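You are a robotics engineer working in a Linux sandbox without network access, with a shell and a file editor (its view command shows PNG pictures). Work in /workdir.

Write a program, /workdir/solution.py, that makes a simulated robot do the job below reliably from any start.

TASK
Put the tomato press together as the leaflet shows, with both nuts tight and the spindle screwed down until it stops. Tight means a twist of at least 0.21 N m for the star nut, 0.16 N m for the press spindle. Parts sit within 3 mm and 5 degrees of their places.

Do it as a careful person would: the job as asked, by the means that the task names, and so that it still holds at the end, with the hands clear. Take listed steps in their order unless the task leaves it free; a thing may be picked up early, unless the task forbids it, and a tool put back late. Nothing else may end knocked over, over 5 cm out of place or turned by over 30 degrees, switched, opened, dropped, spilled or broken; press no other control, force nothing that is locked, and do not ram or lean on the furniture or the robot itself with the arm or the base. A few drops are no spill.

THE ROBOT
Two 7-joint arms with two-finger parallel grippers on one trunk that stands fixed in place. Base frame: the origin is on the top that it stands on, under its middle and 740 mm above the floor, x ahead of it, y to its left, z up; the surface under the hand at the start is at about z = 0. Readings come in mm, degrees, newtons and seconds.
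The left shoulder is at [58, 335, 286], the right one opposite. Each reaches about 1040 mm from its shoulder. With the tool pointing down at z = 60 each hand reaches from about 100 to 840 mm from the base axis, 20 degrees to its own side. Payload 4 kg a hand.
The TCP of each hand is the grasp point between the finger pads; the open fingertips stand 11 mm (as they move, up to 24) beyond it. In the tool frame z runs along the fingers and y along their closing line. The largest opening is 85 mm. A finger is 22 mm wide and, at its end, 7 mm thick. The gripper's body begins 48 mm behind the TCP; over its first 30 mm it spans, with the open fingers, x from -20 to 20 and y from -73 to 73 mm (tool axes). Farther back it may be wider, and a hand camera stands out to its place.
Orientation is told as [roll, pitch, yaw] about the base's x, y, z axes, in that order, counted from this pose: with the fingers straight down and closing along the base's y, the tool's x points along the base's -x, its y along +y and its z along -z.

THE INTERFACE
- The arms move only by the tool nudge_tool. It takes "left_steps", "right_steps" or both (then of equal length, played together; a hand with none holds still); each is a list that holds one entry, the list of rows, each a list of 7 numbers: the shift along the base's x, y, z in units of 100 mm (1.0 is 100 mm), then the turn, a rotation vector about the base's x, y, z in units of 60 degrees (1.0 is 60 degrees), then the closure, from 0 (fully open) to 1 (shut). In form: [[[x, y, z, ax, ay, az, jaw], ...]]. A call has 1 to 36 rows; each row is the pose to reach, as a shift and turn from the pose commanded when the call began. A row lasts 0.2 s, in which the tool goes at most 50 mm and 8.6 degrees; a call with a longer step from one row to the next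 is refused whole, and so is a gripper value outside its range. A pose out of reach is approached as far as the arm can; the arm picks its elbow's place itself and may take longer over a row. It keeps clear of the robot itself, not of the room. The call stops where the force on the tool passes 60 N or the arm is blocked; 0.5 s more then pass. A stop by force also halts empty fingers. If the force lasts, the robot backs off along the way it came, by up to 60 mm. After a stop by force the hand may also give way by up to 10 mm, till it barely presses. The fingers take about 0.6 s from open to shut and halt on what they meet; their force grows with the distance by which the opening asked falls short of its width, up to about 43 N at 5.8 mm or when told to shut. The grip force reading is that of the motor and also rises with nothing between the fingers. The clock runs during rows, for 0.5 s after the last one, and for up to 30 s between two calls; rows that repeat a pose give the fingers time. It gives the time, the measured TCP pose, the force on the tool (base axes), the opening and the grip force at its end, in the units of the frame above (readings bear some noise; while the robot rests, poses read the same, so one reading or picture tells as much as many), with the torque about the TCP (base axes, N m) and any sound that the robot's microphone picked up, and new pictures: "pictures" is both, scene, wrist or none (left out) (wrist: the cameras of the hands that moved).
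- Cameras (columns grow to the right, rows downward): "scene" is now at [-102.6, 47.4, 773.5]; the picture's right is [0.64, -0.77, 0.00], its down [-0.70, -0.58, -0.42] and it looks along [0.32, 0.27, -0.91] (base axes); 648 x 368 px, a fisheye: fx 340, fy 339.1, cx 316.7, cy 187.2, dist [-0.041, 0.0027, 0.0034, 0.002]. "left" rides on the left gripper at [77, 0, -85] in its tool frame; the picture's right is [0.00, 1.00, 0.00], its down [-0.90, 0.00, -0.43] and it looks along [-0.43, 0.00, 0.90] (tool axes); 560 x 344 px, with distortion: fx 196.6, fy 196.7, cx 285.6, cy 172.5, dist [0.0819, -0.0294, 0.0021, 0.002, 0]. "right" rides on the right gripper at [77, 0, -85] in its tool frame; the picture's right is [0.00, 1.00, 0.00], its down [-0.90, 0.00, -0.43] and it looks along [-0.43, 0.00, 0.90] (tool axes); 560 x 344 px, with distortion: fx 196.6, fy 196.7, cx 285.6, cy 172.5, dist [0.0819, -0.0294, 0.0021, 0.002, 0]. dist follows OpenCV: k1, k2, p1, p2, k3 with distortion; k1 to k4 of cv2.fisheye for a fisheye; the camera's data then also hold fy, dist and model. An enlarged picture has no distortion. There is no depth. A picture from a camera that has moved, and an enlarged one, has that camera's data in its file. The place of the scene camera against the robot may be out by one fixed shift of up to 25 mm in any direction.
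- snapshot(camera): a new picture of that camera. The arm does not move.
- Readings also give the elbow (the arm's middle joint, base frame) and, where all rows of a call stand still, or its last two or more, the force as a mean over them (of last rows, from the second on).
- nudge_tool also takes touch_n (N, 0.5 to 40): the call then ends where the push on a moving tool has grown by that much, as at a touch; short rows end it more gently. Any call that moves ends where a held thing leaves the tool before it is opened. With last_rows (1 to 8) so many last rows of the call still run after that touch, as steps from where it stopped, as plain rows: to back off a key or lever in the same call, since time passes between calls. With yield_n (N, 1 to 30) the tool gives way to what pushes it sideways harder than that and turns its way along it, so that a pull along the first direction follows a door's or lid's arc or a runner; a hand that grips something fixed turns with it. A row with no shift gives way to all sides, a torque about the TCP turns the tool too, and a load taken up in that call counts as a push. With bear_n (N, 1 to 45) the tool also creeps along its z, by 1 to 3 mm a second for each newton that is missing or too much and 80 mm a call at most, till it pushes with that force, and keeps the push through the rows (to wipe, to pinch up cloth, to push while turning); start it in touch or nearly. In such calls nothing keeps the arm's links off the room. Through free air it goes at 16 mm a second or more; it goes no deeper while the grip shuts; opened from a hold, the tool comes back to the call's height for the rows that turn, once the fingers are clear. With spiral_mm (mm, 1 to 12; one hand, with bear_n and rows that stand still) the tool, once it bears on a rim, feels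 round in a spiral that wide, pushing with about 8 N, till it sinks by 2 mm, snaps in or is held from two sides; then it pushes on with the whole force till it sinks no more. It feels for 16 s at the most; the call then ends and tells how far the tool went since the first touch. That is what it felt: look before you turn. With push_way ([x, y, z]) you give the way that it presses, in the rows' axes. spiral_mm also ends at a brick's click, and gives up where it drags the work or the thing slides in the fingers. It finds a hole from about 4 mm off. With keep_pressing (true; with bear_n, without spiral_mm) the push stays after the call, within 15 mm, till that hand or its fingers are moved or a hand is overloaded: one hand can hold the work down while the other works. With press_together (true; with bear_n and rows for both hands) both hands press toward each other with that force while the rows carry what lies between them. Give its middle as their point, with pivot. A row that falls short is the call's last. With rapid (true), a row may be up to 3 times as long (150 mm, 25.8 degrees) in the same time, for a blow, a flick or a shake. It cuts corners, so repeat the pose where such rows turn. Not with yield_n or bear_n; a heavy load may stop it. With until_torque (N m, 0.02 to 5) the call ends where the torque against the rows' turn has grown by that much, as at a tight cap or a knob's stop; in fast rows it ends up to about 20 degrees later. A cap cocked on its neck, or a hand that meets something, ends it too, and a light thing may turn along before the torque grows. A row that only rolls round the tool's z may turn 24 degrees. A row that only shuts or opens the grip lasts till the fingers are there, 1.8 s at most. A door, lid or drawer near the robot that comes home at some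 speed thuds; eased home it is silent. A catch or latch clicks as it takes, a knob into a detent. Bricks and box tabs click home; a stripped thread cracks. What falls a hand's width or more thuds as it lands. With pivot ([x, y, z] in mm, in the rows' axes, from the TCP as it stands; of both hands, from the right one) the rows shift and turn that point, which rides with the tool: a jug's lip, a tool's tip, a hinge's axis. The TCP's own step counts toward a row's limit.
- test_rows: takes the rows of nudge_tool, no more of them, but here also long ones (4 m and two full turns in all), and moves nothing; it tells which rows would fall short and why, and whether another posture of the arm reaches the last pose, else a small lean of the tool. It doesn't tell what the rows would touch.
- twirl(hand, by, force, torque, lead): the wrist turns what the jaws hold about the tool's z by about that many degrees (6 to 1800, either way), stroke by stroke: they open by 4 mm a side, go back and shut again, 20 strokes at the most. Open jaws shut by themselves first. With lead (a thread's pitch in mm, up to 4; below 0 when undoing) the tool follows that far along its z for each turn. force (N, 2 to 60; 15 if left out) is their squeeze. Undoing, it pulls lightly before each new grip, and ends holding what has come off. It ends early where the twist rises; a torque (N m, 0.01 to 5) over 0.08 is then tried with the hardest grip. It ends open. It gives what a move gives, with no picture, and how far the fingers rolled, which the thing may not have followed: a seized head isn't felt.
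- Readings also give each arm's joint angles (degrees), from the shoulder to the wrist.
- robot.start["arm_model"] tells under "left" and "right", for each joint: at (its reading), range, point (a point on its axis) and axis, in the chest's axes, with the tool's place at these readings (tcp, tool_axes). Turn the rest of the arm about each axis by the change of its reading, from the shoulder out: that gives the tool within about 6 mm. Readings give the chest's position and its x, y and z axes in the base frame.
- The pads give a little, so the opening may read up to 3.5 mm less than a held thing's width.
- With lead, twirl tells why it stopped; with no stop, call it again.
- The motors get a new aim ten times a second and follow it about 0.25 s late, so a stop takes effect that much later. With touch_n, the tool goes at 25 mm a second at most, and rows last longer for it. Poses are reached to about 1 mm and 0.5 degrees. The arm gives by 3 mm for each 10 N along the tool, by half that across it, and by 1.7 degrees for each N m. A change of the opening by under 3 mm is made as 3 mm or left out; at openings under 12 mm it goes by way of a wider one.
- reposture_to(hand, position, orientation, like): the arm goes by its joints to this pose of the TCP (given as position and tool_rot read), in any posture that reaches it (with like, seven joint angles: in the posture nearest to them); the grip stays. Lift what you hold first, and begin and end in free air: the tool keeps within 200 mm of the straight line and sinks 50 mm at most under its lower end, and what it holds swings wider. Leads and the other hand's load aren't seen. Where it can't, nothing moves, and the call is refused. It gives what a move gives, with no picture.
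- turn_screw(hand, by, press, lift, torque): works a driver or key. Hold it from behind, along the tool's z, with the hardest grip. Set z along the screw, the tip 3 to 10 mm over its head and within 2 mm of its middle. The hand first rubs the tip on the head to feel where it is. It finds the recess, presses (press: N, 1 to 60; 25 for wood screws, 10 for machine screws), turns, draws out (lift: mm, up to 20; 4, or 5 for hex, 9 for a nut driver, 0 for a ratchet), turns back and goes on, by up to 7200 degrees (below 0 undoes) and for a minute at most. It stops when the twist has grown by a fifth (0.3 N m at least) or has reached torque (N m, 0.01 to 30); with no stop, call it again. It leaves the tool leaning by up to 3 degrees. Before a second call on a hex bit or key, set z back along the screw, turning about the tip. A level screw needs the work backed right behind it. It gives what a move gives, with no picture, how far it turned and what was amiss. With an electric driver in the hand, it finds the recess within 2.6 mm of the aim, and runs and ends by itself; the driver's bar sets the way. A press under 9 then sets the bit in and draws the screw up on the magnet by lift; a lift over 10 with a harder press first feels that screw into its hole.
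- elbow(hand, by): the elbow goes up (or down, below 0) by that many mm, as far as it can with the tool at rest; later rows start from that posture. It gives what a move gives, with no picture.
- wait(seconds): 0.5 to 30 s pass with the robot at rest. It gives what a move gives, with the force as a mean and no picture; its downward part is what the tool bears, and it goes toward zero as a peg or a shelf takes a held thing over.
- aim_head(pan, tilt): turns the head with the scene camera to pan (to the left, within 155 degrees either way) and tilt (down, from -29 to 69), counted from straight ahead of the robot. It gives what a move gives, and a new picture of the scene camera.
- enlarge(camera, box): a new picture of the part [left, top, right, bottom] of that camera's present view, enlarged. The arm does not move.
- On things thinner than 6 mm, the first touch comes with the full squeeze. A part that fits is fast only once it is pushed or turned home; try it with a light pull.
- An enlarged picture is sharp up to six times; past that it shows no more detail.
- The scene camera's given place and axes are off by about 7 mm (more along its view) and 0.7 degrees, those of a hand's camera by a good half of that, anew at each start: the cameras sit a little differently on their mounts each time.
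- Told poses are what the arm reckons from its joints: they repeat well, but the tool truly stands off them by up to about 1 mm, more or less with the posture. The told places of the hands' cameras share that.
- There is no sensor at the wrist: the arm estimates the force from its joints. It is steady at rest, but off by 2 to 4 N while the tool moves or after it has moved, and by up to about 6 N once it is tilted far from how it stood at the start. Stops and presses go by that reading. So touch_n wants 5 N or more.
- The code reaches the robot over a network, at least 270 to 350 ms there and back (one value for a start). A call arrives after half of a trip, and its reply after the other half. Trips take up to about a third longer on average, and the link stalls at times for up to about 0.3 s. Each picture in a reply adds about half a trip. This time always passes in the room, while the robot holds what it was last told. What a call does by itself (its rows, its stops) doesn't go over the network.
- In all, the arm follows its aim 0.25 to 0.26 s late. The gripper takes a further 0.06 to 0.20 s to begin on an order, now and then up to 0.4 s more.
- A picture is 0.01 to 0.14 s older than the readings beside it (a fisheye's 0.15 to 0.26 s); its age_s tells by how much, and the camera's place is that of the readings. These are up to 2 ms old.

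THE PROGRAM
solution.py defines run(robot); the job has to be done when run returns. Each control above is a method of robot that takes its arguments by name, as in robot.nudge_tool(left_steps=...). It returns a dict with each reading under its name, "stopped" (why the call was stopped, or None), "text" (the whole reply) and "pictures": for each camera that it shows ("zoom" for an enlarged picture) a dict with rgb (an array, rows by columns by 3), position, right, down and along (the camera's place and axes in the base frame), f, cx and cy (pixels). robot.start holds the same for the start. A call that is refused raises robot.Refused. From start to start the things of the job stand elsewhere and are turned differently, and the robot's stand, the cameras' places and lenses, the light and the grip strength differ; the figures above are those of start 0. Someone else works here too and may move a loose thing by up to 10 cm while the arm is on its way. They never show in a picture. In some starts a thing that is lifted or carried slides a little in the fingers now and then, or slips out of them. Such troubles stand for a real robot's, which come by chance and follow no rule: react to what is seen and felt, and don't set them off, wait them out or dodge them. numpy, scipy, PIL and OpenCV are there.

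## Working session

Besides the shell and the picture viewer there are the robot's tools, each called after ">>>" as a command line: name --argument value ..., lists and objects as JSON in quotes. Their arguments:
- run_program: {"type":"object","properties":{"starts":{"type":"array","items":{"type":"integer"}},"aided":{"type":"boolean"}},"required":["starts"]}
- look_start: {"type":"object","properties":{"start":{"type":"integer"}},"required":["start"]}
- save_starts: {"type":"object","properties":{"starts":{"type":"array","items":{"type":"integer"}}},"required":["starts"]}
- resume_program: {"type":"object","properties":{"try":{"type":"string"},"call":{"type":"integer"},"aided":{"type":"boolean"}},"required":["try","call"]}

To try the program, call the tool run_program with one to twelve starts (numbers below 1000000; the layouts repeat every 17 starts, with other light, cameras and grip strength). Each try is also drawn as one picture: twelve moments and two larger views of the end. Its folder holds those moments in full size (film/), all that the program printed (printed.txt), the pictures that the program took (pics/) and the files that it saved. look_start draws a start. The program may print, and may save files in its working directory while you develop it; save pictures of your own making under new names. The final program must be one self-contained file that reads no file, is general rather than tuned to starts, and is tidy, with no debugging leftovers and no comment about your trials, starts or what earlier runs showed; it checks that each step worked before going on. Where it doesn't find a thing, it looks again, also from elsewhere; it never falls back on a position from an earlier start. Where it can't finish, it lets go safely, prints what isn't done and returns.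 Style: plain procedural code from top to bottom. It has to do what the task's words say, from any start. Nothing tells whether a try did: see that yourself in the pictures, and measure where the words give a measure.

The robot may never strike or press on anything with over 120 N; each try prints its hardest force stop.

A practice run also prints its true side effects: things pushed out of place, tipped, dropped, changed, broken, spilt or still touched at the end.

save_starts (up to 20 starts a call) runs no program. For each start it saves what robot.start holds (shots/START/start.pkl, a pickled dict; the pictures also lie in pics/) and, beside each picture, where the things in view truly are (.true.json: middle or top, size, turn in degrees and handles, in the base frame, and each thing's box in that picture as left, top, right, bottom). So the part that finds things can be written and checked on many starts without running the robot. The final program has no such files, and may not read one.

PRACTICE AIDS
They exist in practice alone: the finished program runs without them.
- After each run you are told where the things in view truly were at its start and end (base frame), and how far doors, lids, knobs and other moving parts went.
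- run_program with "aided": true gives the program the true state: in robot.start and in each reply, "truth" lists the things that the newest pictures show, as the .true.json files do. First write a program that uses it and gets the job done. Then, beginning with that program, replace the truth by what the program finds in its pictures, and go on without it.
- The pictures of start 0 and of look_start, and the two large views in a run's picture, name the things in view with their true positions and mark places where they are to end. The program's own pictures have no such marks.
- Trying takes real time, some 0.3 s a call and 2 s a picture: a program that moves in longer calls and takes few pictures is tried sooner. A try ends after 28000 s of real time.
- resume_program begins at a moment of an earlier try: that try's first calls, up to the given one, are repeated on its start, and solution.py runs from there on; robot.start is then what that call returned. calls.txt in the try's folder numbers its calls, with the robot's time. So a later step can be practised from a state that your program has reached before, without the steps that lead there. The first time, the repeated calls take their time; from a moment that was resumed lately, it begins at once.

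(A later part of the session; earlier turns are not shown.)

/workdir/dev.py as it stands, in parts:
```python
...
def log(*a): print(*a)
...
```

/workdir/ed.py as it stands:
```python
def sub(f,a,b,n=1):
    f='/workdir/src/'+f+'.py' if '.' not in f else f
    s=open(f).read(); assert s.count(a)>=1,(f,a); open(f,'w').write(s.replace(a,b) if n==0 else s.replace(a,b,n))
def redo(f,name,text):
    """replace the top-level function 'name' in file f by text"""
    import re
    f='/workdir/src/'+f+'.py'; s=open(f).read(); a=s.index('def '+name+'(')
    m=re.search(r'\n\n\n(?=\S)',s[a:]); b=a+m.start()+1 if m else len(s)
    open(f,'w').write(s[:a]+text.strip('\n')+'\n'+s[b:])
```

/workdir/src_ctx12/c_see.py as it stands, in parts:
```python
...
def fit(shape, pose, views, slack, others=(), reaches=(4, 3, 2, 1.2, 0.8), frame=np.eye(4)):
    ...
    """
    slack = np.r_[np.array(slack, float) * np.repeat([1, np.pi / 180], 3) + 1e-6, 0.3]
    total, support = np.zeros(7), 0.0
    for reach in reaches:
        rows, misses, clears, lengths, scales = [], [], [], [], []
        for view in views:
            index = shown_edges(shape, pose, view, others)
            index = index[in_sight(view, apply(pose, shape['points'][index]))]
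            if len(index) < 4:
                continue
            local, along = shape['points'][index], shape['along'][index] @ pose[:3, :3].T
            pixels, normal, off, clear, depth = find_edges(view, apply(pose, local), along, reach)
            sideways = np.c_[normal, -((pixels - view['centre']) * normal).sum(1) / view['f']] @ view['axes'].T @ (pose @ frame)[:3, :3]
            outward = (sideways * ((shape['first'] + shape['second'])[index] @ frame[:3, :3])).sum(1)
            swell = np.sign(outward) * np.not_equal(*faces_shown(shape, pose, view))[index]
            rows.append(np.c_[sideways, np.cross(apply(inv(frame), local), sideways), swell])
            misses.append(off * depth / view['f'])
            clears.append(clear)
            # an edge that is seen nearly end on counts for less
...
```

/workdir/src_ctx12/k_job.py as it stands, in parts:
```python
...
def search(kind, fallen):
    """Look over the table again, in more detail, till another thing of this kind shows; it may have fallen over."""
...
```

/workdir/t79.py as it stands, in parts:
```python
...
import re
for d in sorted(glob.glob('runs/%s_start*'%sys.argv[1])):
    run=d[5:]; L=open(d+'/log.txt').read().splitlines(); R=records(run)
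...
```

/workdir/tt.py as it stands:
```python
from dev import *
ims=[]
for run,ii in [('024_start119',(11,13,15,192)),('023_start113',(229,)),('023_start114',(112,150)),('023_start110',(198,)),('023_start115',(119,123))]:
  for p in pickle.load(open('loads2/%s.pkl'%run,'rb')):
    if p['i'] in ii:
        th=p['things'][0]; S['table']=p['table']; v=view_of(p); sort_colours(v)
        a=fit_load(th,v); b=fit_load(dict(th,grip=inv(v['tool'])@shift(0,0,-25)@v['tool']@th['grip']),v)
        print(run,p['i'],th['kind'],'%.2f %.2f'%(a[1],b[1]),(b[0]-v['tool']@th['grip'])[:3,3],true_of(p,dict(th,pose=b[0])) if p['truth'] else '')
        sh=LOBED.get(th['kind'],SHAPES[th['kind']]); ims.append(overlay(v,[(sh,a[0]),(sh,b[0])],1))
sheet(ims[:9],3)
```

View /workdir/pics/a.png

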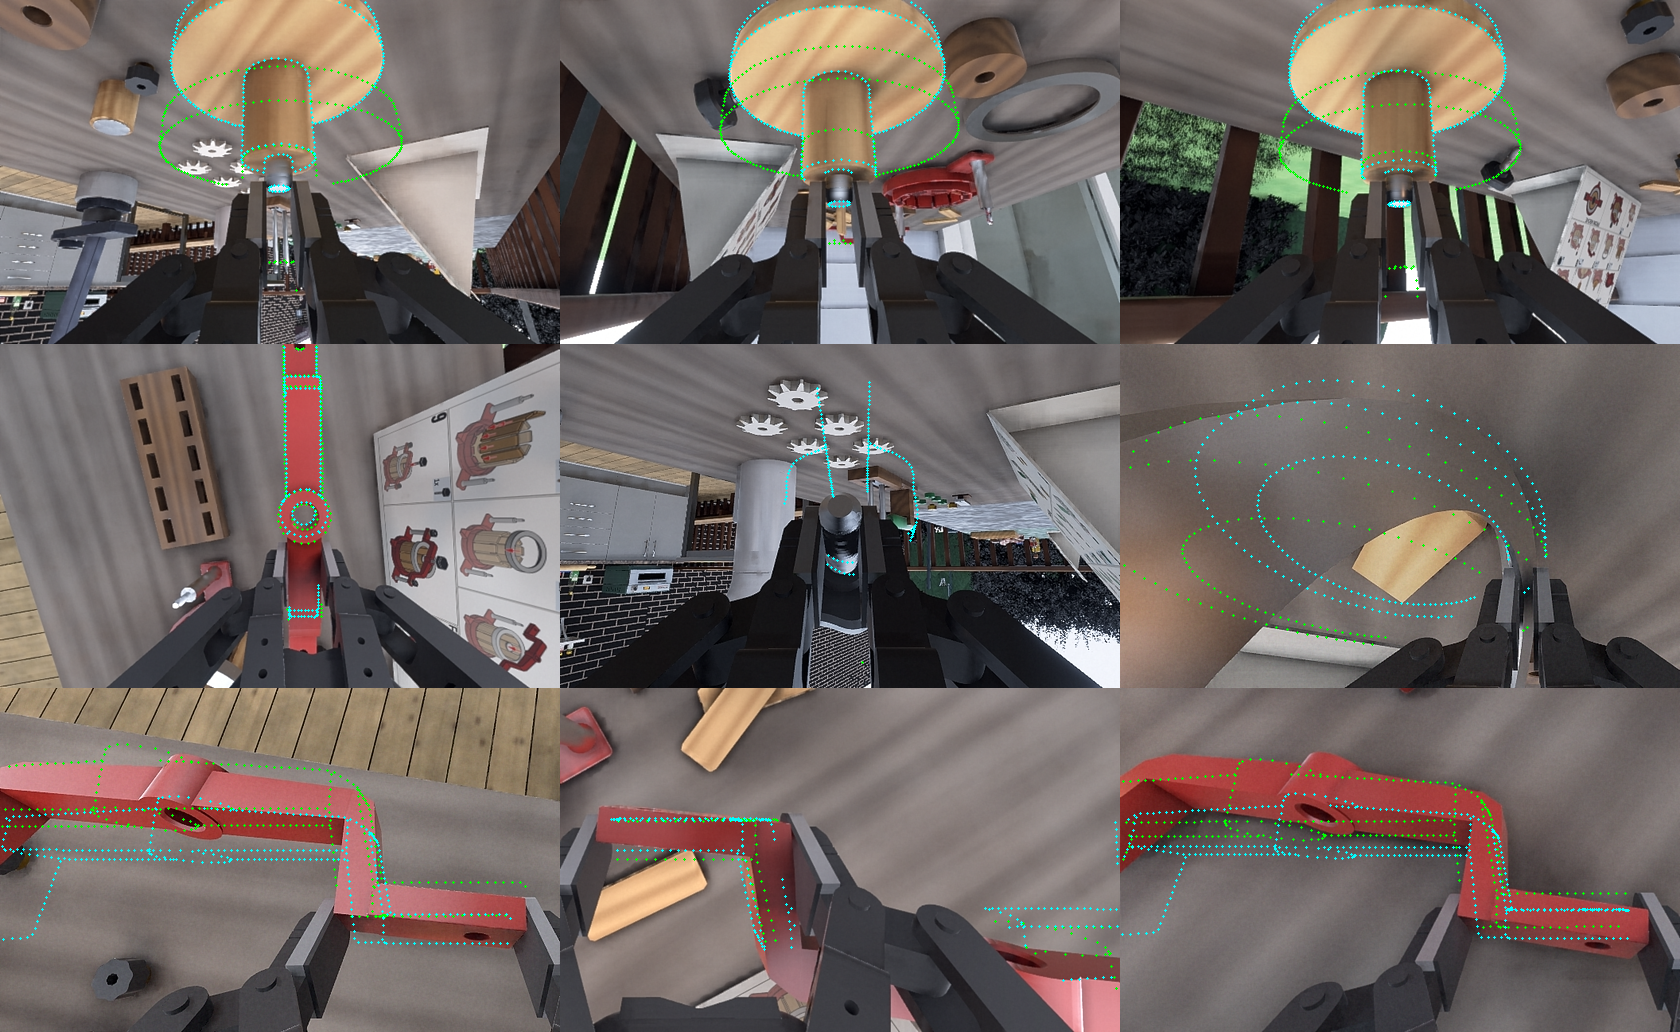

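```bash
cd /workdir; cat > /tmp/e.py <<'E'
from ed import *
sub('c_see','''            if len(index) < 4:
                continue
            local''','''            if len(index) < 12:
                continue
            local''')
E
PYTHONPATH=/workdir python3 /tmp/e.py; python3 tt.py | grep spindle; cat > st.sh <<'E'
# st.sh RUN_start kind n : log of that step (short)
awk -v k="$2" -v n="$3" '$2=="STEP"{on=($3==k && $4==n)} on' runs/$1/log.txt | grep -v "cand\|by joints\|  feel\|lifted\|  gap\|   fit\|  load\|  base\|task \|pic \|twirl" | sed 's/  */ /g; s/TRUE-est/T/; s/STOPPED nudge_tool/STOP/; s/; the commanded.*//' | cut -c1-${4:-110}
E
sh st.sh 024_start126 stave 0; sh st.sh 024_start126 stave 7;  sh st.sh 024_start122 stave 4; sh st.sh 024_start122 stave 5
```

```text
023_start113 229 spindle 0.90 0.48 [ -1.25  -4.04 -19.09] 
187 STEP stave 0 cpu 30
202 pick stave left [816.3 538.2 50. ] aim 1 lean 72.0 open 43 
236 gone stave [313. -27.1 50. ] shown 1.00 own 0.00 bare 1.00
236 new stave score 0.48
239 fallen stave [371.7 138.7 5. ] 90.0 0.75 0.41 
263 pick stave left [372.2 138.2 5. ] aim 2 lean 15.0 open 43 
298 pick stave left [371.2 567.2 5. ] aim 1 lean 33.0 open 43 
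322 gone stave [365. 465.8 50. ] shown 1.00 own 0.44 bare 0.56
322 new stave score 0.38
327 fallen stave [354.3 435.3 8.9] 89.5 0.85 0.40 
347 fallen stave [353.1 432.9 5. ] 90.0 0.80 0.46 
347 pick stave left [353.2 432.9 5. ] aim 1 lean 33.0 open 43 
376 fallen stave [348. 557. 50.] 0.0 0.78 0.30 
390 pick stave left [348. 557.1 50. ] aim None lean 15.0 open 21 
416 seat height [ 0.7 -0.2]
419 sits [-0.3 -1.3 0.5] 0.1 support 0.94 
1028 STEP stave 7 cpu 285
1044 pick yoke left [655. 436.3 32. ] aim 1 lean 0.0 open 33.6 
1056 gone nut [516.4 222.5 11. ] shown 1.00 own 0.00 bare 0.00
1077 pick stave left [711.2 559.2 5. ] aim 2 lean 15.0 open 43 
1114 gone stave [659.7 536.7 15.7] shown 0.81 own 0.59 bare 0.29
1114 fallen stave [678.3 547.6 5. ] 90.0 0.74 0.28 
1120 pick stave left [411.5 591.9 5. ] aim 1 lean 33.0 open 43 
1157 fallen stave [683.4 545.5 5. ] 90.0 0.75 0.38 
1157 pick stave left [683.5 545.5 5. ] aim 1 lean 33.0 open 43 
1186 fallen stave [430.8 620.6 50. ] 180.0 0.74 0.30 
1202 pick stave left [431. 620.6 50. ] aim None lean 0.0 open 21 
1222 seat height [0.9 0. ]
1225 sits [1.2 0.4 0.5] 0.4 support 0.90 
506 STEP stave 4 cpu 81
516 pick stave left [566.5 609.8 5. ] aim 2 lean 0.0 open 43 
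538 fallen stave [434.3 562.4 5. ] 90.0 0.85 0.45 
570 fallen stave [433.7 562.3 5. ] 90.0 0.78 0.43 
570 pick stave left [433.7 562.3 5. ] aim 1 lean 33.0 open 43 
600 gone stave [470.5 563.6 50. ] shown 1.00 own 0.11 bare 0.78
600 new stave score 0.47
608 pick stave left [434.8 607.1 5. ] aim 1 lean 33.0 open 43 
624 STOPPED reposture_to stopped (left hand): the held thing left the tool
624 SOUND 0.0003, -0.0001], [-0.0003, 1.0, -0.0004], [0.0001, 0.0004, 1.0]] | head pan, tilt: [1.2, 54.2] | he
624 lost stave 0.0
626 fallen stave [500. 468.1 25.7] 62.7 0.69 0.30 
643 fallen stave [499.4 467.9 31.7] 88.8 1.00 0.59 
661 pick stave left [499.2 468.7 30. ] aim 1 lean 32.5 open 43 
676 pick stave left [498.7 470.2 31. ] aim 1 lean 33.7 open 43 
689 pick stave left [499.1 469.1 30.4] aim 1 lean 32.5 open 43 
704 pick stave left [498.8 470.2 31.5] aim 1 lean 33.4 open 43 
733 pick stave left [498.9 470.2 31.2] aim 1 lean 33.5 open 43 
768 pick stave left [449.7 532.1 50. ] aim None lean 0.0 open 21 
791 seat height [0.7 0.6]
794 sits [-0.1 -1.2 2.4] 1.1 support 0.86 
794 STEP stave 5 cpu 160
804 pick stave left [725.9 264.8 5. ] aim 2 lean 0.0 open 43 
831 pick stave left [411.9 69.6 5. ] aim 1 lean 33.0 open 43 
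859 gone stave [371.2 73.9 50. ] shown 1.00 own 0.33 bare 0.67
859 gone spindle [315.4 -7.7 17.9] shown 1.00 own 0.62 bare 0.38
859 fallen stave [387.4 20.6 5. ] 90.0 0.82 0.37 
859 new spindle score 0.28
901 pick stave left [387.5 22.7 5. ] aim 1 lean 33.0 open 43 
912 gone holder [201.8 -77.9 17.5] shown 0.95 own 0.35 bare 0.05
912 gone nut [191.1 257.7 11. ] shown 1.00 own 0.31 bare 0.06
928 fallen stave [389.7 42.2 50. ] 0.0 0.66 0.32 
939 pick stave left [389.5 42.2 50. ] aim None lean 0.0 open 21 
961 seat height [0.4 0.4]
964 sits [0.2 0.4 0.5] 0.6 support 0.98 
```

```bash
cd /workdir; cat > t88.py <<'E'
import sys,glob,re
# t88.py run..: staves stood up, and whether they stayed standing
for run in sys.argv[1:]:
  n=bad=0
  for d in sorted(glob.glob('runs/%s_start*'%run)):
    L=[re.sub(' +',' ',l.strip()) for l in open(d+'/log.txt')]
    for i,l in enumerate(L):
        if ' pick stave' in l and ' aim 1 ' in l:
            seg=[]
            for m in L[i+1:]:
                if ' pick ' in m or 'STEP' in m: break
                seg.append(m)
            if any(' lost ' in m for m in seg) or sum(' load ' in m for m in seg)<2: continue
            n+=1
            g=[m for m in seg if re.search(r'gone stave \[.* 50\. *\]',m)]
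            if g:
                bad+=1
                if len(sys.argv)==2:
                    print(d[5:],l[:90])
                    for m in [m for m in seg if re.search(' load | feel|lifted|SOUND',m)][1:]+g[:1]: print('     ',m[:100] if 'SOUND' not in m else 'SOUND')
  print(run,'stood',n,'fell',bad)
E
python3 t88.py 018 019 020 021 022 023 024; python3 t88.py 024
```

```text
018 stood 56 fell 2
019 stood 63 fell 5
020 stood 51 fell 1
021 stood 62 fell 3
022 stood 35 fell 1
023 stood 34 fell 1
024 stood 113 fell 7
024_start120 651 pick stave left [412.9 590.9 5. ] aim 1 lean 33.0 open 43
      657 lifted 32.0 [ 0.1 1.3 -1.7] [-0.38, -0.01, -0.07]
      669 load stave [ 1.1 -0. 0.4] [0.1 0. 0. ] support 0.82
      672 load stave [ 2. -0.1 -1. ] [ 0. -1.8 0.1] support 0.84
      676 feel stopped in row 3 [ 0.4 -0. 2. ] [ 0.3 -0.2 2.2]
      684 gone stave [431.6 621.5 50. ] shown 1.00 own 0.00 bare 1.00
024_start121 828 pick stave left [686.4 604.2 5. ] aim 1 lean 33.0 open 43
      835 lifted 32.1 [1. 3.3 1.2] [-0.54, 0.15, -0.1]
      839 load stave [-0.4 0.1 0.2] [ 0.5 -0. -0.6] support 0.91
      842 load stave [-1.9 0.1 0.6] [-0.1 1.9 -0.2] support 0.97
      846 feel [0. 0.8 1.8] [ 2.2 -2.9 3.4]
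      SOUND
      854 gone stave [348.1 611.9 50. ] shown 1.00 own 0.00 bare 1.00
024_start122 570 pick stave left [433.7 562.3 5. ] aim 1 lean 33.0 open 43
      581 lifted 31.9 [ 0.3 -1. -0.2] [0.26, -0.17, -0.21]
      586 load stave [-0.7 0.1 0.4] [0.1 0.7 0.7] support 0.92
      589 load stave [-0.4 0.1 0.6] [ 0.1 -0.1 0. ] support 0.90
      593 feel stopped in row 3 [0.2 0.2 1.7] [ 1.3 -2.1 3.7]
      600 gone stave [470.5 563.6 50. ] shown 1.00 own 0.11 bare 0.78
024_start122 831 pick stave left [411.9 69.6 5. ] aim 1 lean 33.0 open 43
      838 lifted 31.9 [ 1.2 -0.2 -0.5] [0.01, -0.13, -0.03]
      843 load stave [-1.8 0.1 1.5] [ 0.2 1.8 -0.6] support 0.89
      847 load stave [ 0.2 0. -0.1] [-0. -0.2 0. ] support 1.00
      851 feel [-0.3 -0.2 1. ] [-1.1 0.1 6. ]
      859 gone stave [371.2 73.9 50. ] shown 1.00 own 0.33 bare 0.67
024_start124 253 pick stave left [ 81.2 638.1 5. ] aim 1 lean 33.0 open 43
      260 lifted 32.0 [ 1.2 -2.3 1.4] [0.25, 0.25, -0.07]
      264 load stave [ 1.8 0. -1.2] [-0.2 -1.8 0.4] support 0.90
      268 load stave [ 4. -0.2 1.5] [ 0.4 -0.3 -0.2] support 0.95
      272 feel stopped in row 2 [-0.1 -0.2 1.8] [ 0.9 -1.3 1.6]
      SOUND
      284 gone stave [ 60. 663.8 50. ] shown 1.00 own 0.00 bare 1.00
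024_start126 202 pick stave left [816.3 538.2 50. ] aim 1 lean 72.0 open 43
      208 lifted 32.0 [-0.3 -4.9 1.8] [0.23, 0.5, 0.63]
      220 load stave [ 0.1 -0.2 0.3] [-0.2 -0.7 -0.4] support 0.97
      224 load stave [-0.1 -0. 0.2] [-0.1 -0.1 -0. ] support 0.99
      227 feel [-0.5 0.5 0.8] [ 0.3 -5.1 -0.2]
      236 gone stave [313. -27.1 50. ] shown 1.00 own 0.00 bare 1.00
024_start126 298 pick stave left [371.2 567.2 5. ] aim 1 lean 33.0 open 43
      304 lifted 32.0 [-0.5 0.7 -0.5] [-0.15, -0.25, 0.09]
      308 load stave [ 3. 0.1 -0.6] [-0.3 -2.3 -0.2] support 0.93
      311 load stave [-0. -0. 0.2] [ 0. -0.1 0. ] support 0.98
      315 feel [0.5 0.1 1.4] [ 1. -4.1 4.2]
      322 gone stave [365. 465.8 50. ] shown 1.00 own 0.44 bare 0.56
024 stood 113 fell 7
```

```bash
cd /workdir; cat > t89.py <<'E'
import sys,glob,re,numpy as np
np.set_printoptions(precision=1,suppress=True,linewidth=200)
V=lambda s:[np.array(x.split(),float) for x in re.findall(r'\[([-\d\.e\+ ]+)\]',s)]
rows=[]
for run in sys.argv[1:]:
  for d in sorted(glob.glob('runs/%s_start*'%run)):
    L=[re.sub(' +',' ',l.strip()) for l in open(d+'/log.txt')]
    for i,l in enumerate(L):
        if ' pick stave' in l and ' aim 1 ' in l:
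            seg=[]
            for m in L[i+1:]:
                if ' pick ' in m or 'STEP' in m: break
                seg.append(m)
            lo=[m for m in seg if ' load ' in m]; fe=[m for m in seg if ' feel' in m]
            if any(' lost ' in m for m in seg) or len(lo)!=2 or len(fe)!=2: continue
            g=any(re.search(r'gone stave \[.* 50\. *\]',m) for m in seg)
            p=[V(m)[1] for m in lo]; r,f=V(fe[1])[:2]
            rows.append([g,p[0][1],p[1][1],p[0][1]+p[1][1],r[2],f[2],'stopped' in fe[1],float(l.split('lean ')[1].split()[0]),min(float(m.split('support ')[1].split()[0]) for m in lo),np.hypot(*r[:2]),np.hypot(*f[:2])])
R=np.array(rows,float); F=R[:,0]>0
print(len(R),F.sum()); print('p1 p2 sum resz fz stopped lean sup resxy fxy'); print(R[F,1:])
for lo,hi in((0,.5),(.5,1),(1,1.5),(1.5,2.5),(2.5,99)):
    m=(abs(R[:,3])>=lo)&(abs(R[:,3])<hi); print('pitch',lo,hi,m.sum(),F[m].sum())
for lo,hi in((-9,.5),(.5,1),(1,1.5),(1.5,2),(2,3),(3,99)):
    m=(R[:,4]>=lo)&(R[:,4]<hi); print('resz',lo,hi,m.sum(),F[m].sum())
for lo,hi in((0,34),(34,50),(50,99)):
    m=(R[:,7]>=lo)&(R[:,7]<hi); print('lean',lo,hi,m.sum(),F[m].sum())
print('stopped',R[:,6].sum(),F[R[:,6]>0].sum())
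E
python3 t89.py 018 019 020 021 022 023 024; grep -n "def stave_grips" -A32 src/i_plan.py
```

```text
411 20
p1 p2 sum resz fz stopped lean sup resxy fxy
[[  1.7  -4.   -2.3   1.7  -0.6   1.   33.    0.9   0.5   3.2]
 [ -1.7  -1.7  -3.4   1.5   3.9   0.   33.    1.    0.6   3. ]
 [ -2.2  -1.9  -4.1   1.8   4.4   0.   33.    0.9   0.3   0.8]
 [  1.9  -3.8  -1.9   2.2   8.    0.   33.    0.8   0.6   1.1]
 [  1.9  -0.3   1.6   1.9   1.3   1.   33.    0.9   0.4   2.5]
 [ -8.   -0.   -8.    1.5   3.8   0.   33.    0.9   0.7   1. ]
 [  0.   -3.5  -3.5   1.2   2.5   0.   33.    0.9   0.2   1.9]
 [-20.2   3.6 -16.6   1.8   1.    1.   33.    0.9   0.3   0.3]
 [ -0.1  -2.   -2.1   2.    3.5   1.   33.    0.8   1.3   1.8]
 [ -0.3   1.7   1.4   2.    3.1   0.   33.    0.9   0.3   4.3]
 [ -0.6  -0.2  -0.8   0.9   4.7   0.   36.3   0.9   0.5   2.5]
 [ -1.4  -0.   -1.4   1.5  -0.7   0.   33.    0.9   0.6   0.6]
 [ -0.1  -1.7  -1.8   1.5   6.    0.   33.    0.9   1.1   0.2]
 [  0.   -1.8  -1.8   2.    2.2   1.   33.    0.8   0.4   0.4]
 [ -0.    1.9   1.9   1.8   3.4   0.   33.    0.9   0.8   3.6]
 [  0.7  -0.1   0.6   1.7   3.7   1.   33.    0.9   0.3   2.5]
 [  1.8  -0.2   1.6   1.    6.    0.   33.    0.9   0.4   1.1]
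 [ -1.8  -0.3  -2.1   1.8   1.6   1.   33.    0.9   0.2   1.6]
 [ -0.7  -0.1  -0.8   0.8  -0.2   0.   72.    1.    0.7   5.1]
 [ -2.3  -0.1  -2.4   1.4   4.2   0.   33.    0.9   0.5   4.2]]
pitch 0 0.5 302 0
pitch 0.5 1 40 3
pitch 1 1.5 11 2
pitch 1.5 2.5 39 10
pitch 2.5 99 19 5
resz -9 0.5 12 0
resz 0.5 1 34 2
resz 1 1.5 143 3
resz 1.5 2 144 11
resz 2 3 69 4
resz 3 99 9 0
lean 0 34 390 18
lean 34 50 17 1
lean 50 99 4 1
stopped 60.0 7
32:def stave_grips():
33-    grips = []
34-    for end, face in grid([1, -1], [1, -1]):
35-        for place, cost in ((34, 0.0), (18, 0.3)):
36-            for up, closing, depth, width in ((Y, X, -3.8, 32), (X, Y, -9, 10)):
37-                point = depth * face * up + end * place * Z
38-                toward = np.cross(face * up, end * Z) @ closing
39-                grips += grips_at(point, face * up, closing, toward * np.array([33, 44, 55]), width, TURNING, cost - 0.5)
40-                grips += grips_at(point, face * up, closing, toward * np.array([-30, -15, 0, 18]), width, CARRYING, 0.5 - cost)
41-    for end in (1, -1):
42-        for place, closing, width in ((0, Z, 36), (0, X, 2), (25, Z, 2), (-25, Z, 2), (25, X, 2), (-25, X, 2)):
43-            grips += grips_at(np.array([0, 6 * end, place]), end * Y, closing, [0, 25, -25, 45, -45], width, DRAGGING, abs(place) / 25 - width / 60)
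44-        grips += grips_at(28 * end * Z, end * Z, Y, [0, 15, -15], 10, FINAL)
45-        grips += grips_at(28 * end * Z, end * Z, Y, [35, -35], 10, CARRYING)
46-        grips += grips_at(28 * end * Z, end * Z, X, [0, 20, -20, 40, -40], 32, CARRYING)
47-    return grips
48-
49-
50-def yoke_grips():
51-    """A skew grip rolls the yoke flat against the pads, so it then holds it like the level one."""
52-    grips = pinches('yoke', 51.5 * Z, Z, 25) + pinches('yoke', 51.5 * Z, Y, 31.6)
53-    for side in (1, -1):
54-        for x, z, closing, width in ((40, 49, Z, 18), (62, 48, Z, 16.5), (40, 49, Y, 22.6), (70, 48, Y, 22.6), (116, 6, X, 66)):
55-            grips += pinches('yoke', np.array([x * side, 0, z]), closing, width)
56-        grips += grips_at(np.array([30 * side, 0, 38]), Z, Y, [0, 15, -15], 22.6, FINAL)
57-        grips += grips_at(np.array([115 * side, 0, 1.2]), Z, X, [56, -56, 63, -63], 70, TURNING)
58-        for x in (30, 62):
59-            level = grips_at(np.array([x * side, 0, 38]), Z, Y, [0, 20, -20, 40, -40], 22.6, CARRYING, x / 30)
60-            grips += level + [dict(grip, pose=shift(0, 0, 48) @ turn(X, a) @ shift(0, 0, -48) @ grip['pose'], width=26, cost=grip['cost'] + abs(a) / 6)
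61-                              for grip in level for a in (12, -12, 21, -21)]
62-    return grips
63-
64-
```

```bash
cd /workdir && ls && wc -l src/*.py && diff -r src src_ctx12 | head -120
```

```text
all.sh
basepar.pkl
build.py
dev.py
devrun.py
e1.py
e2.py
e3.py
e4.py
e5.py
e6.py
e7.py
e8.py
ed.py
f.sh
fingpar.pkl
fix008L.npy
fix008R.npy
lg.sh
loads2
lst.py
mock.py
mont.py
p1.py
p2.py
p3.py
p4.py
p5.py
pics
rep.py
runs
shots
solution.py
src
src_ctx10
src_ctx11
src_ctx12
src_ctx3
src_ctx4
src_ctx5
src_ctx6
src_ctx7
src_ctx9
st.sh
start0
t1.py
t10.py
t11.py
t12.py
t13.py
t14.py
t15.py
t16.py
t17.py
t18.py
t19.py
t2.py
t20.py
t21.py
t22.py
t23.py
t24.py
t25.py
t26.py
t27.py
t28.py
t29.py
t3.py
t30.py
t31.py
t32.py
t33.py
t34.py
t35.py
t36.py
t37.py
t38.py
t39.py
t4.py
t40.py
t41.py
t42.py
t43.py
t44.py
t45.py
t46.py
t47.py
t48.py
t49.py
t5.py
t50.py
t51.py
t52.py
t53.py
t54.py
t55.py
t56.py
t57.py
t58.py
t59.py
t6.py
t60.py
t61.py
t62.py
t63.py
t64.py
t65.py
t66.py
t67.py
t68.py
t69.py
t7.py
t70.py
t71.py
t72.py
t73.py
t74.py
t75.py
t76.py
t77.py
t78.py
t79.py
t8.py
t80.py
t81.py
t82.py
t83.py
t84.py
t85.py
t86.py
t87.py
t88.py
t89.py
t9.py
tt.py
x1.py
x2.py
x3.py
x4.py
x5.py
x6.py
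xlib.py
    96 src/a_head.py
   155 src/b_shape.py
   195 src/c_see.py
   119 src/d_arm.py
   157 src/e_parts.py
   272 src/f_move.py
    47 src/g_look.py
   442 src/h_find.py
   357 src/i_plan.py
   395 src/j_handle.py
   244 src/k_job.py
  2479 total
diff -r src/c_see.py src_ctx12/c_see.py
111c111
<             if len(index) < 12:
---
>             if len(index) < 4:
diff -r src/f_move.py src_ctx12/f_move.py
93d92
< SAG = 36.0  # how much lower than thought a load may hang while it isn't known how it sits in the hand
154c153
<         carried = shift(0, 0, -thing['sag']) @ poses @ thing['grip']
---
>         carried = poses @ thing['grip']
168,169c167,170
<     low, thing = apply(tool, hand_points(int(round(gap(hand))))[0])[:, 2].min(), S['held'][hand]
<     return min(low, apply(tool @ thing['grip'], SHAPES[thing['kind']]['corners'])[:, 2].min() - thing['sag']) if thing else low
---
>     points, thing = hand_points(int(round(gap(hand))))[0], S['held'][hand]
>     if thing:
>         points = np.vstack([points, apply(thing['grip'], SHAPES[thing['kind']]['corners'])])
>     return apply(tool, points)[:, 2].min()
diff -r src/j_handle.py src_ctx12/j_handle.py
105,106c105
<             thing.update(hand=hand, grip=inv(grip['hold']), width=gap(hand), gap=gap(hand), sag=0.0,
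<                          origin=thing['pose'], fallen=False, doubted=False)
---
>             thing.update(hand=hand, grip=inv(grip['hold']), width=gap(hand), origin=thing['pose'], fallen=False, doubted=False)
131,134c130,132
<     """Whether the load is still between the fingers. If they have closed further, it may have slid a long way."""
<     thing = S['held'][hand]
<     if thing and gap(hand) < 2.5:
<         lose(hand, thing)
---
>     """Whether the load is still between the fingers."""
>     if S['held'][hand] and gap(hand) < 2.5:
>         lose(hand, S['held'][hand])
136,137d133
<     elif thing and gap(hand) < thing['gap'] - 3:
<         thing.update(gap=gap(hand), sag=SAG)
173,175d168
<     if support < 0.45:
<         slid = fit_load(dict(thing, grip=inv(view['tool']) @ shift(0, 0, -0.7 * SAG) @ view['tool'] @ thing['grip']), view)
<         pose, support = slid if slid[1] > 0.55 else (pose, support)
178c171,172
<     thing.update(dict(grip=inv(view['tool']) @ pose, sag=0.0) if support > 0.4 else dict(sag=SAG))
---
>     if support > 0.4:
>         thing['grip'] = inv(view['tool']) @ pose
228c222
<         feel(hand, shift(0, 0, -lowest(hand, tool_pose(hand)) - thing['sag']) @ tool_pose(hand))
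---
>         feel(hand, shift(0, 0, -lowest(hand, tool_pose(hand))) @ tool_pose(hand))
```

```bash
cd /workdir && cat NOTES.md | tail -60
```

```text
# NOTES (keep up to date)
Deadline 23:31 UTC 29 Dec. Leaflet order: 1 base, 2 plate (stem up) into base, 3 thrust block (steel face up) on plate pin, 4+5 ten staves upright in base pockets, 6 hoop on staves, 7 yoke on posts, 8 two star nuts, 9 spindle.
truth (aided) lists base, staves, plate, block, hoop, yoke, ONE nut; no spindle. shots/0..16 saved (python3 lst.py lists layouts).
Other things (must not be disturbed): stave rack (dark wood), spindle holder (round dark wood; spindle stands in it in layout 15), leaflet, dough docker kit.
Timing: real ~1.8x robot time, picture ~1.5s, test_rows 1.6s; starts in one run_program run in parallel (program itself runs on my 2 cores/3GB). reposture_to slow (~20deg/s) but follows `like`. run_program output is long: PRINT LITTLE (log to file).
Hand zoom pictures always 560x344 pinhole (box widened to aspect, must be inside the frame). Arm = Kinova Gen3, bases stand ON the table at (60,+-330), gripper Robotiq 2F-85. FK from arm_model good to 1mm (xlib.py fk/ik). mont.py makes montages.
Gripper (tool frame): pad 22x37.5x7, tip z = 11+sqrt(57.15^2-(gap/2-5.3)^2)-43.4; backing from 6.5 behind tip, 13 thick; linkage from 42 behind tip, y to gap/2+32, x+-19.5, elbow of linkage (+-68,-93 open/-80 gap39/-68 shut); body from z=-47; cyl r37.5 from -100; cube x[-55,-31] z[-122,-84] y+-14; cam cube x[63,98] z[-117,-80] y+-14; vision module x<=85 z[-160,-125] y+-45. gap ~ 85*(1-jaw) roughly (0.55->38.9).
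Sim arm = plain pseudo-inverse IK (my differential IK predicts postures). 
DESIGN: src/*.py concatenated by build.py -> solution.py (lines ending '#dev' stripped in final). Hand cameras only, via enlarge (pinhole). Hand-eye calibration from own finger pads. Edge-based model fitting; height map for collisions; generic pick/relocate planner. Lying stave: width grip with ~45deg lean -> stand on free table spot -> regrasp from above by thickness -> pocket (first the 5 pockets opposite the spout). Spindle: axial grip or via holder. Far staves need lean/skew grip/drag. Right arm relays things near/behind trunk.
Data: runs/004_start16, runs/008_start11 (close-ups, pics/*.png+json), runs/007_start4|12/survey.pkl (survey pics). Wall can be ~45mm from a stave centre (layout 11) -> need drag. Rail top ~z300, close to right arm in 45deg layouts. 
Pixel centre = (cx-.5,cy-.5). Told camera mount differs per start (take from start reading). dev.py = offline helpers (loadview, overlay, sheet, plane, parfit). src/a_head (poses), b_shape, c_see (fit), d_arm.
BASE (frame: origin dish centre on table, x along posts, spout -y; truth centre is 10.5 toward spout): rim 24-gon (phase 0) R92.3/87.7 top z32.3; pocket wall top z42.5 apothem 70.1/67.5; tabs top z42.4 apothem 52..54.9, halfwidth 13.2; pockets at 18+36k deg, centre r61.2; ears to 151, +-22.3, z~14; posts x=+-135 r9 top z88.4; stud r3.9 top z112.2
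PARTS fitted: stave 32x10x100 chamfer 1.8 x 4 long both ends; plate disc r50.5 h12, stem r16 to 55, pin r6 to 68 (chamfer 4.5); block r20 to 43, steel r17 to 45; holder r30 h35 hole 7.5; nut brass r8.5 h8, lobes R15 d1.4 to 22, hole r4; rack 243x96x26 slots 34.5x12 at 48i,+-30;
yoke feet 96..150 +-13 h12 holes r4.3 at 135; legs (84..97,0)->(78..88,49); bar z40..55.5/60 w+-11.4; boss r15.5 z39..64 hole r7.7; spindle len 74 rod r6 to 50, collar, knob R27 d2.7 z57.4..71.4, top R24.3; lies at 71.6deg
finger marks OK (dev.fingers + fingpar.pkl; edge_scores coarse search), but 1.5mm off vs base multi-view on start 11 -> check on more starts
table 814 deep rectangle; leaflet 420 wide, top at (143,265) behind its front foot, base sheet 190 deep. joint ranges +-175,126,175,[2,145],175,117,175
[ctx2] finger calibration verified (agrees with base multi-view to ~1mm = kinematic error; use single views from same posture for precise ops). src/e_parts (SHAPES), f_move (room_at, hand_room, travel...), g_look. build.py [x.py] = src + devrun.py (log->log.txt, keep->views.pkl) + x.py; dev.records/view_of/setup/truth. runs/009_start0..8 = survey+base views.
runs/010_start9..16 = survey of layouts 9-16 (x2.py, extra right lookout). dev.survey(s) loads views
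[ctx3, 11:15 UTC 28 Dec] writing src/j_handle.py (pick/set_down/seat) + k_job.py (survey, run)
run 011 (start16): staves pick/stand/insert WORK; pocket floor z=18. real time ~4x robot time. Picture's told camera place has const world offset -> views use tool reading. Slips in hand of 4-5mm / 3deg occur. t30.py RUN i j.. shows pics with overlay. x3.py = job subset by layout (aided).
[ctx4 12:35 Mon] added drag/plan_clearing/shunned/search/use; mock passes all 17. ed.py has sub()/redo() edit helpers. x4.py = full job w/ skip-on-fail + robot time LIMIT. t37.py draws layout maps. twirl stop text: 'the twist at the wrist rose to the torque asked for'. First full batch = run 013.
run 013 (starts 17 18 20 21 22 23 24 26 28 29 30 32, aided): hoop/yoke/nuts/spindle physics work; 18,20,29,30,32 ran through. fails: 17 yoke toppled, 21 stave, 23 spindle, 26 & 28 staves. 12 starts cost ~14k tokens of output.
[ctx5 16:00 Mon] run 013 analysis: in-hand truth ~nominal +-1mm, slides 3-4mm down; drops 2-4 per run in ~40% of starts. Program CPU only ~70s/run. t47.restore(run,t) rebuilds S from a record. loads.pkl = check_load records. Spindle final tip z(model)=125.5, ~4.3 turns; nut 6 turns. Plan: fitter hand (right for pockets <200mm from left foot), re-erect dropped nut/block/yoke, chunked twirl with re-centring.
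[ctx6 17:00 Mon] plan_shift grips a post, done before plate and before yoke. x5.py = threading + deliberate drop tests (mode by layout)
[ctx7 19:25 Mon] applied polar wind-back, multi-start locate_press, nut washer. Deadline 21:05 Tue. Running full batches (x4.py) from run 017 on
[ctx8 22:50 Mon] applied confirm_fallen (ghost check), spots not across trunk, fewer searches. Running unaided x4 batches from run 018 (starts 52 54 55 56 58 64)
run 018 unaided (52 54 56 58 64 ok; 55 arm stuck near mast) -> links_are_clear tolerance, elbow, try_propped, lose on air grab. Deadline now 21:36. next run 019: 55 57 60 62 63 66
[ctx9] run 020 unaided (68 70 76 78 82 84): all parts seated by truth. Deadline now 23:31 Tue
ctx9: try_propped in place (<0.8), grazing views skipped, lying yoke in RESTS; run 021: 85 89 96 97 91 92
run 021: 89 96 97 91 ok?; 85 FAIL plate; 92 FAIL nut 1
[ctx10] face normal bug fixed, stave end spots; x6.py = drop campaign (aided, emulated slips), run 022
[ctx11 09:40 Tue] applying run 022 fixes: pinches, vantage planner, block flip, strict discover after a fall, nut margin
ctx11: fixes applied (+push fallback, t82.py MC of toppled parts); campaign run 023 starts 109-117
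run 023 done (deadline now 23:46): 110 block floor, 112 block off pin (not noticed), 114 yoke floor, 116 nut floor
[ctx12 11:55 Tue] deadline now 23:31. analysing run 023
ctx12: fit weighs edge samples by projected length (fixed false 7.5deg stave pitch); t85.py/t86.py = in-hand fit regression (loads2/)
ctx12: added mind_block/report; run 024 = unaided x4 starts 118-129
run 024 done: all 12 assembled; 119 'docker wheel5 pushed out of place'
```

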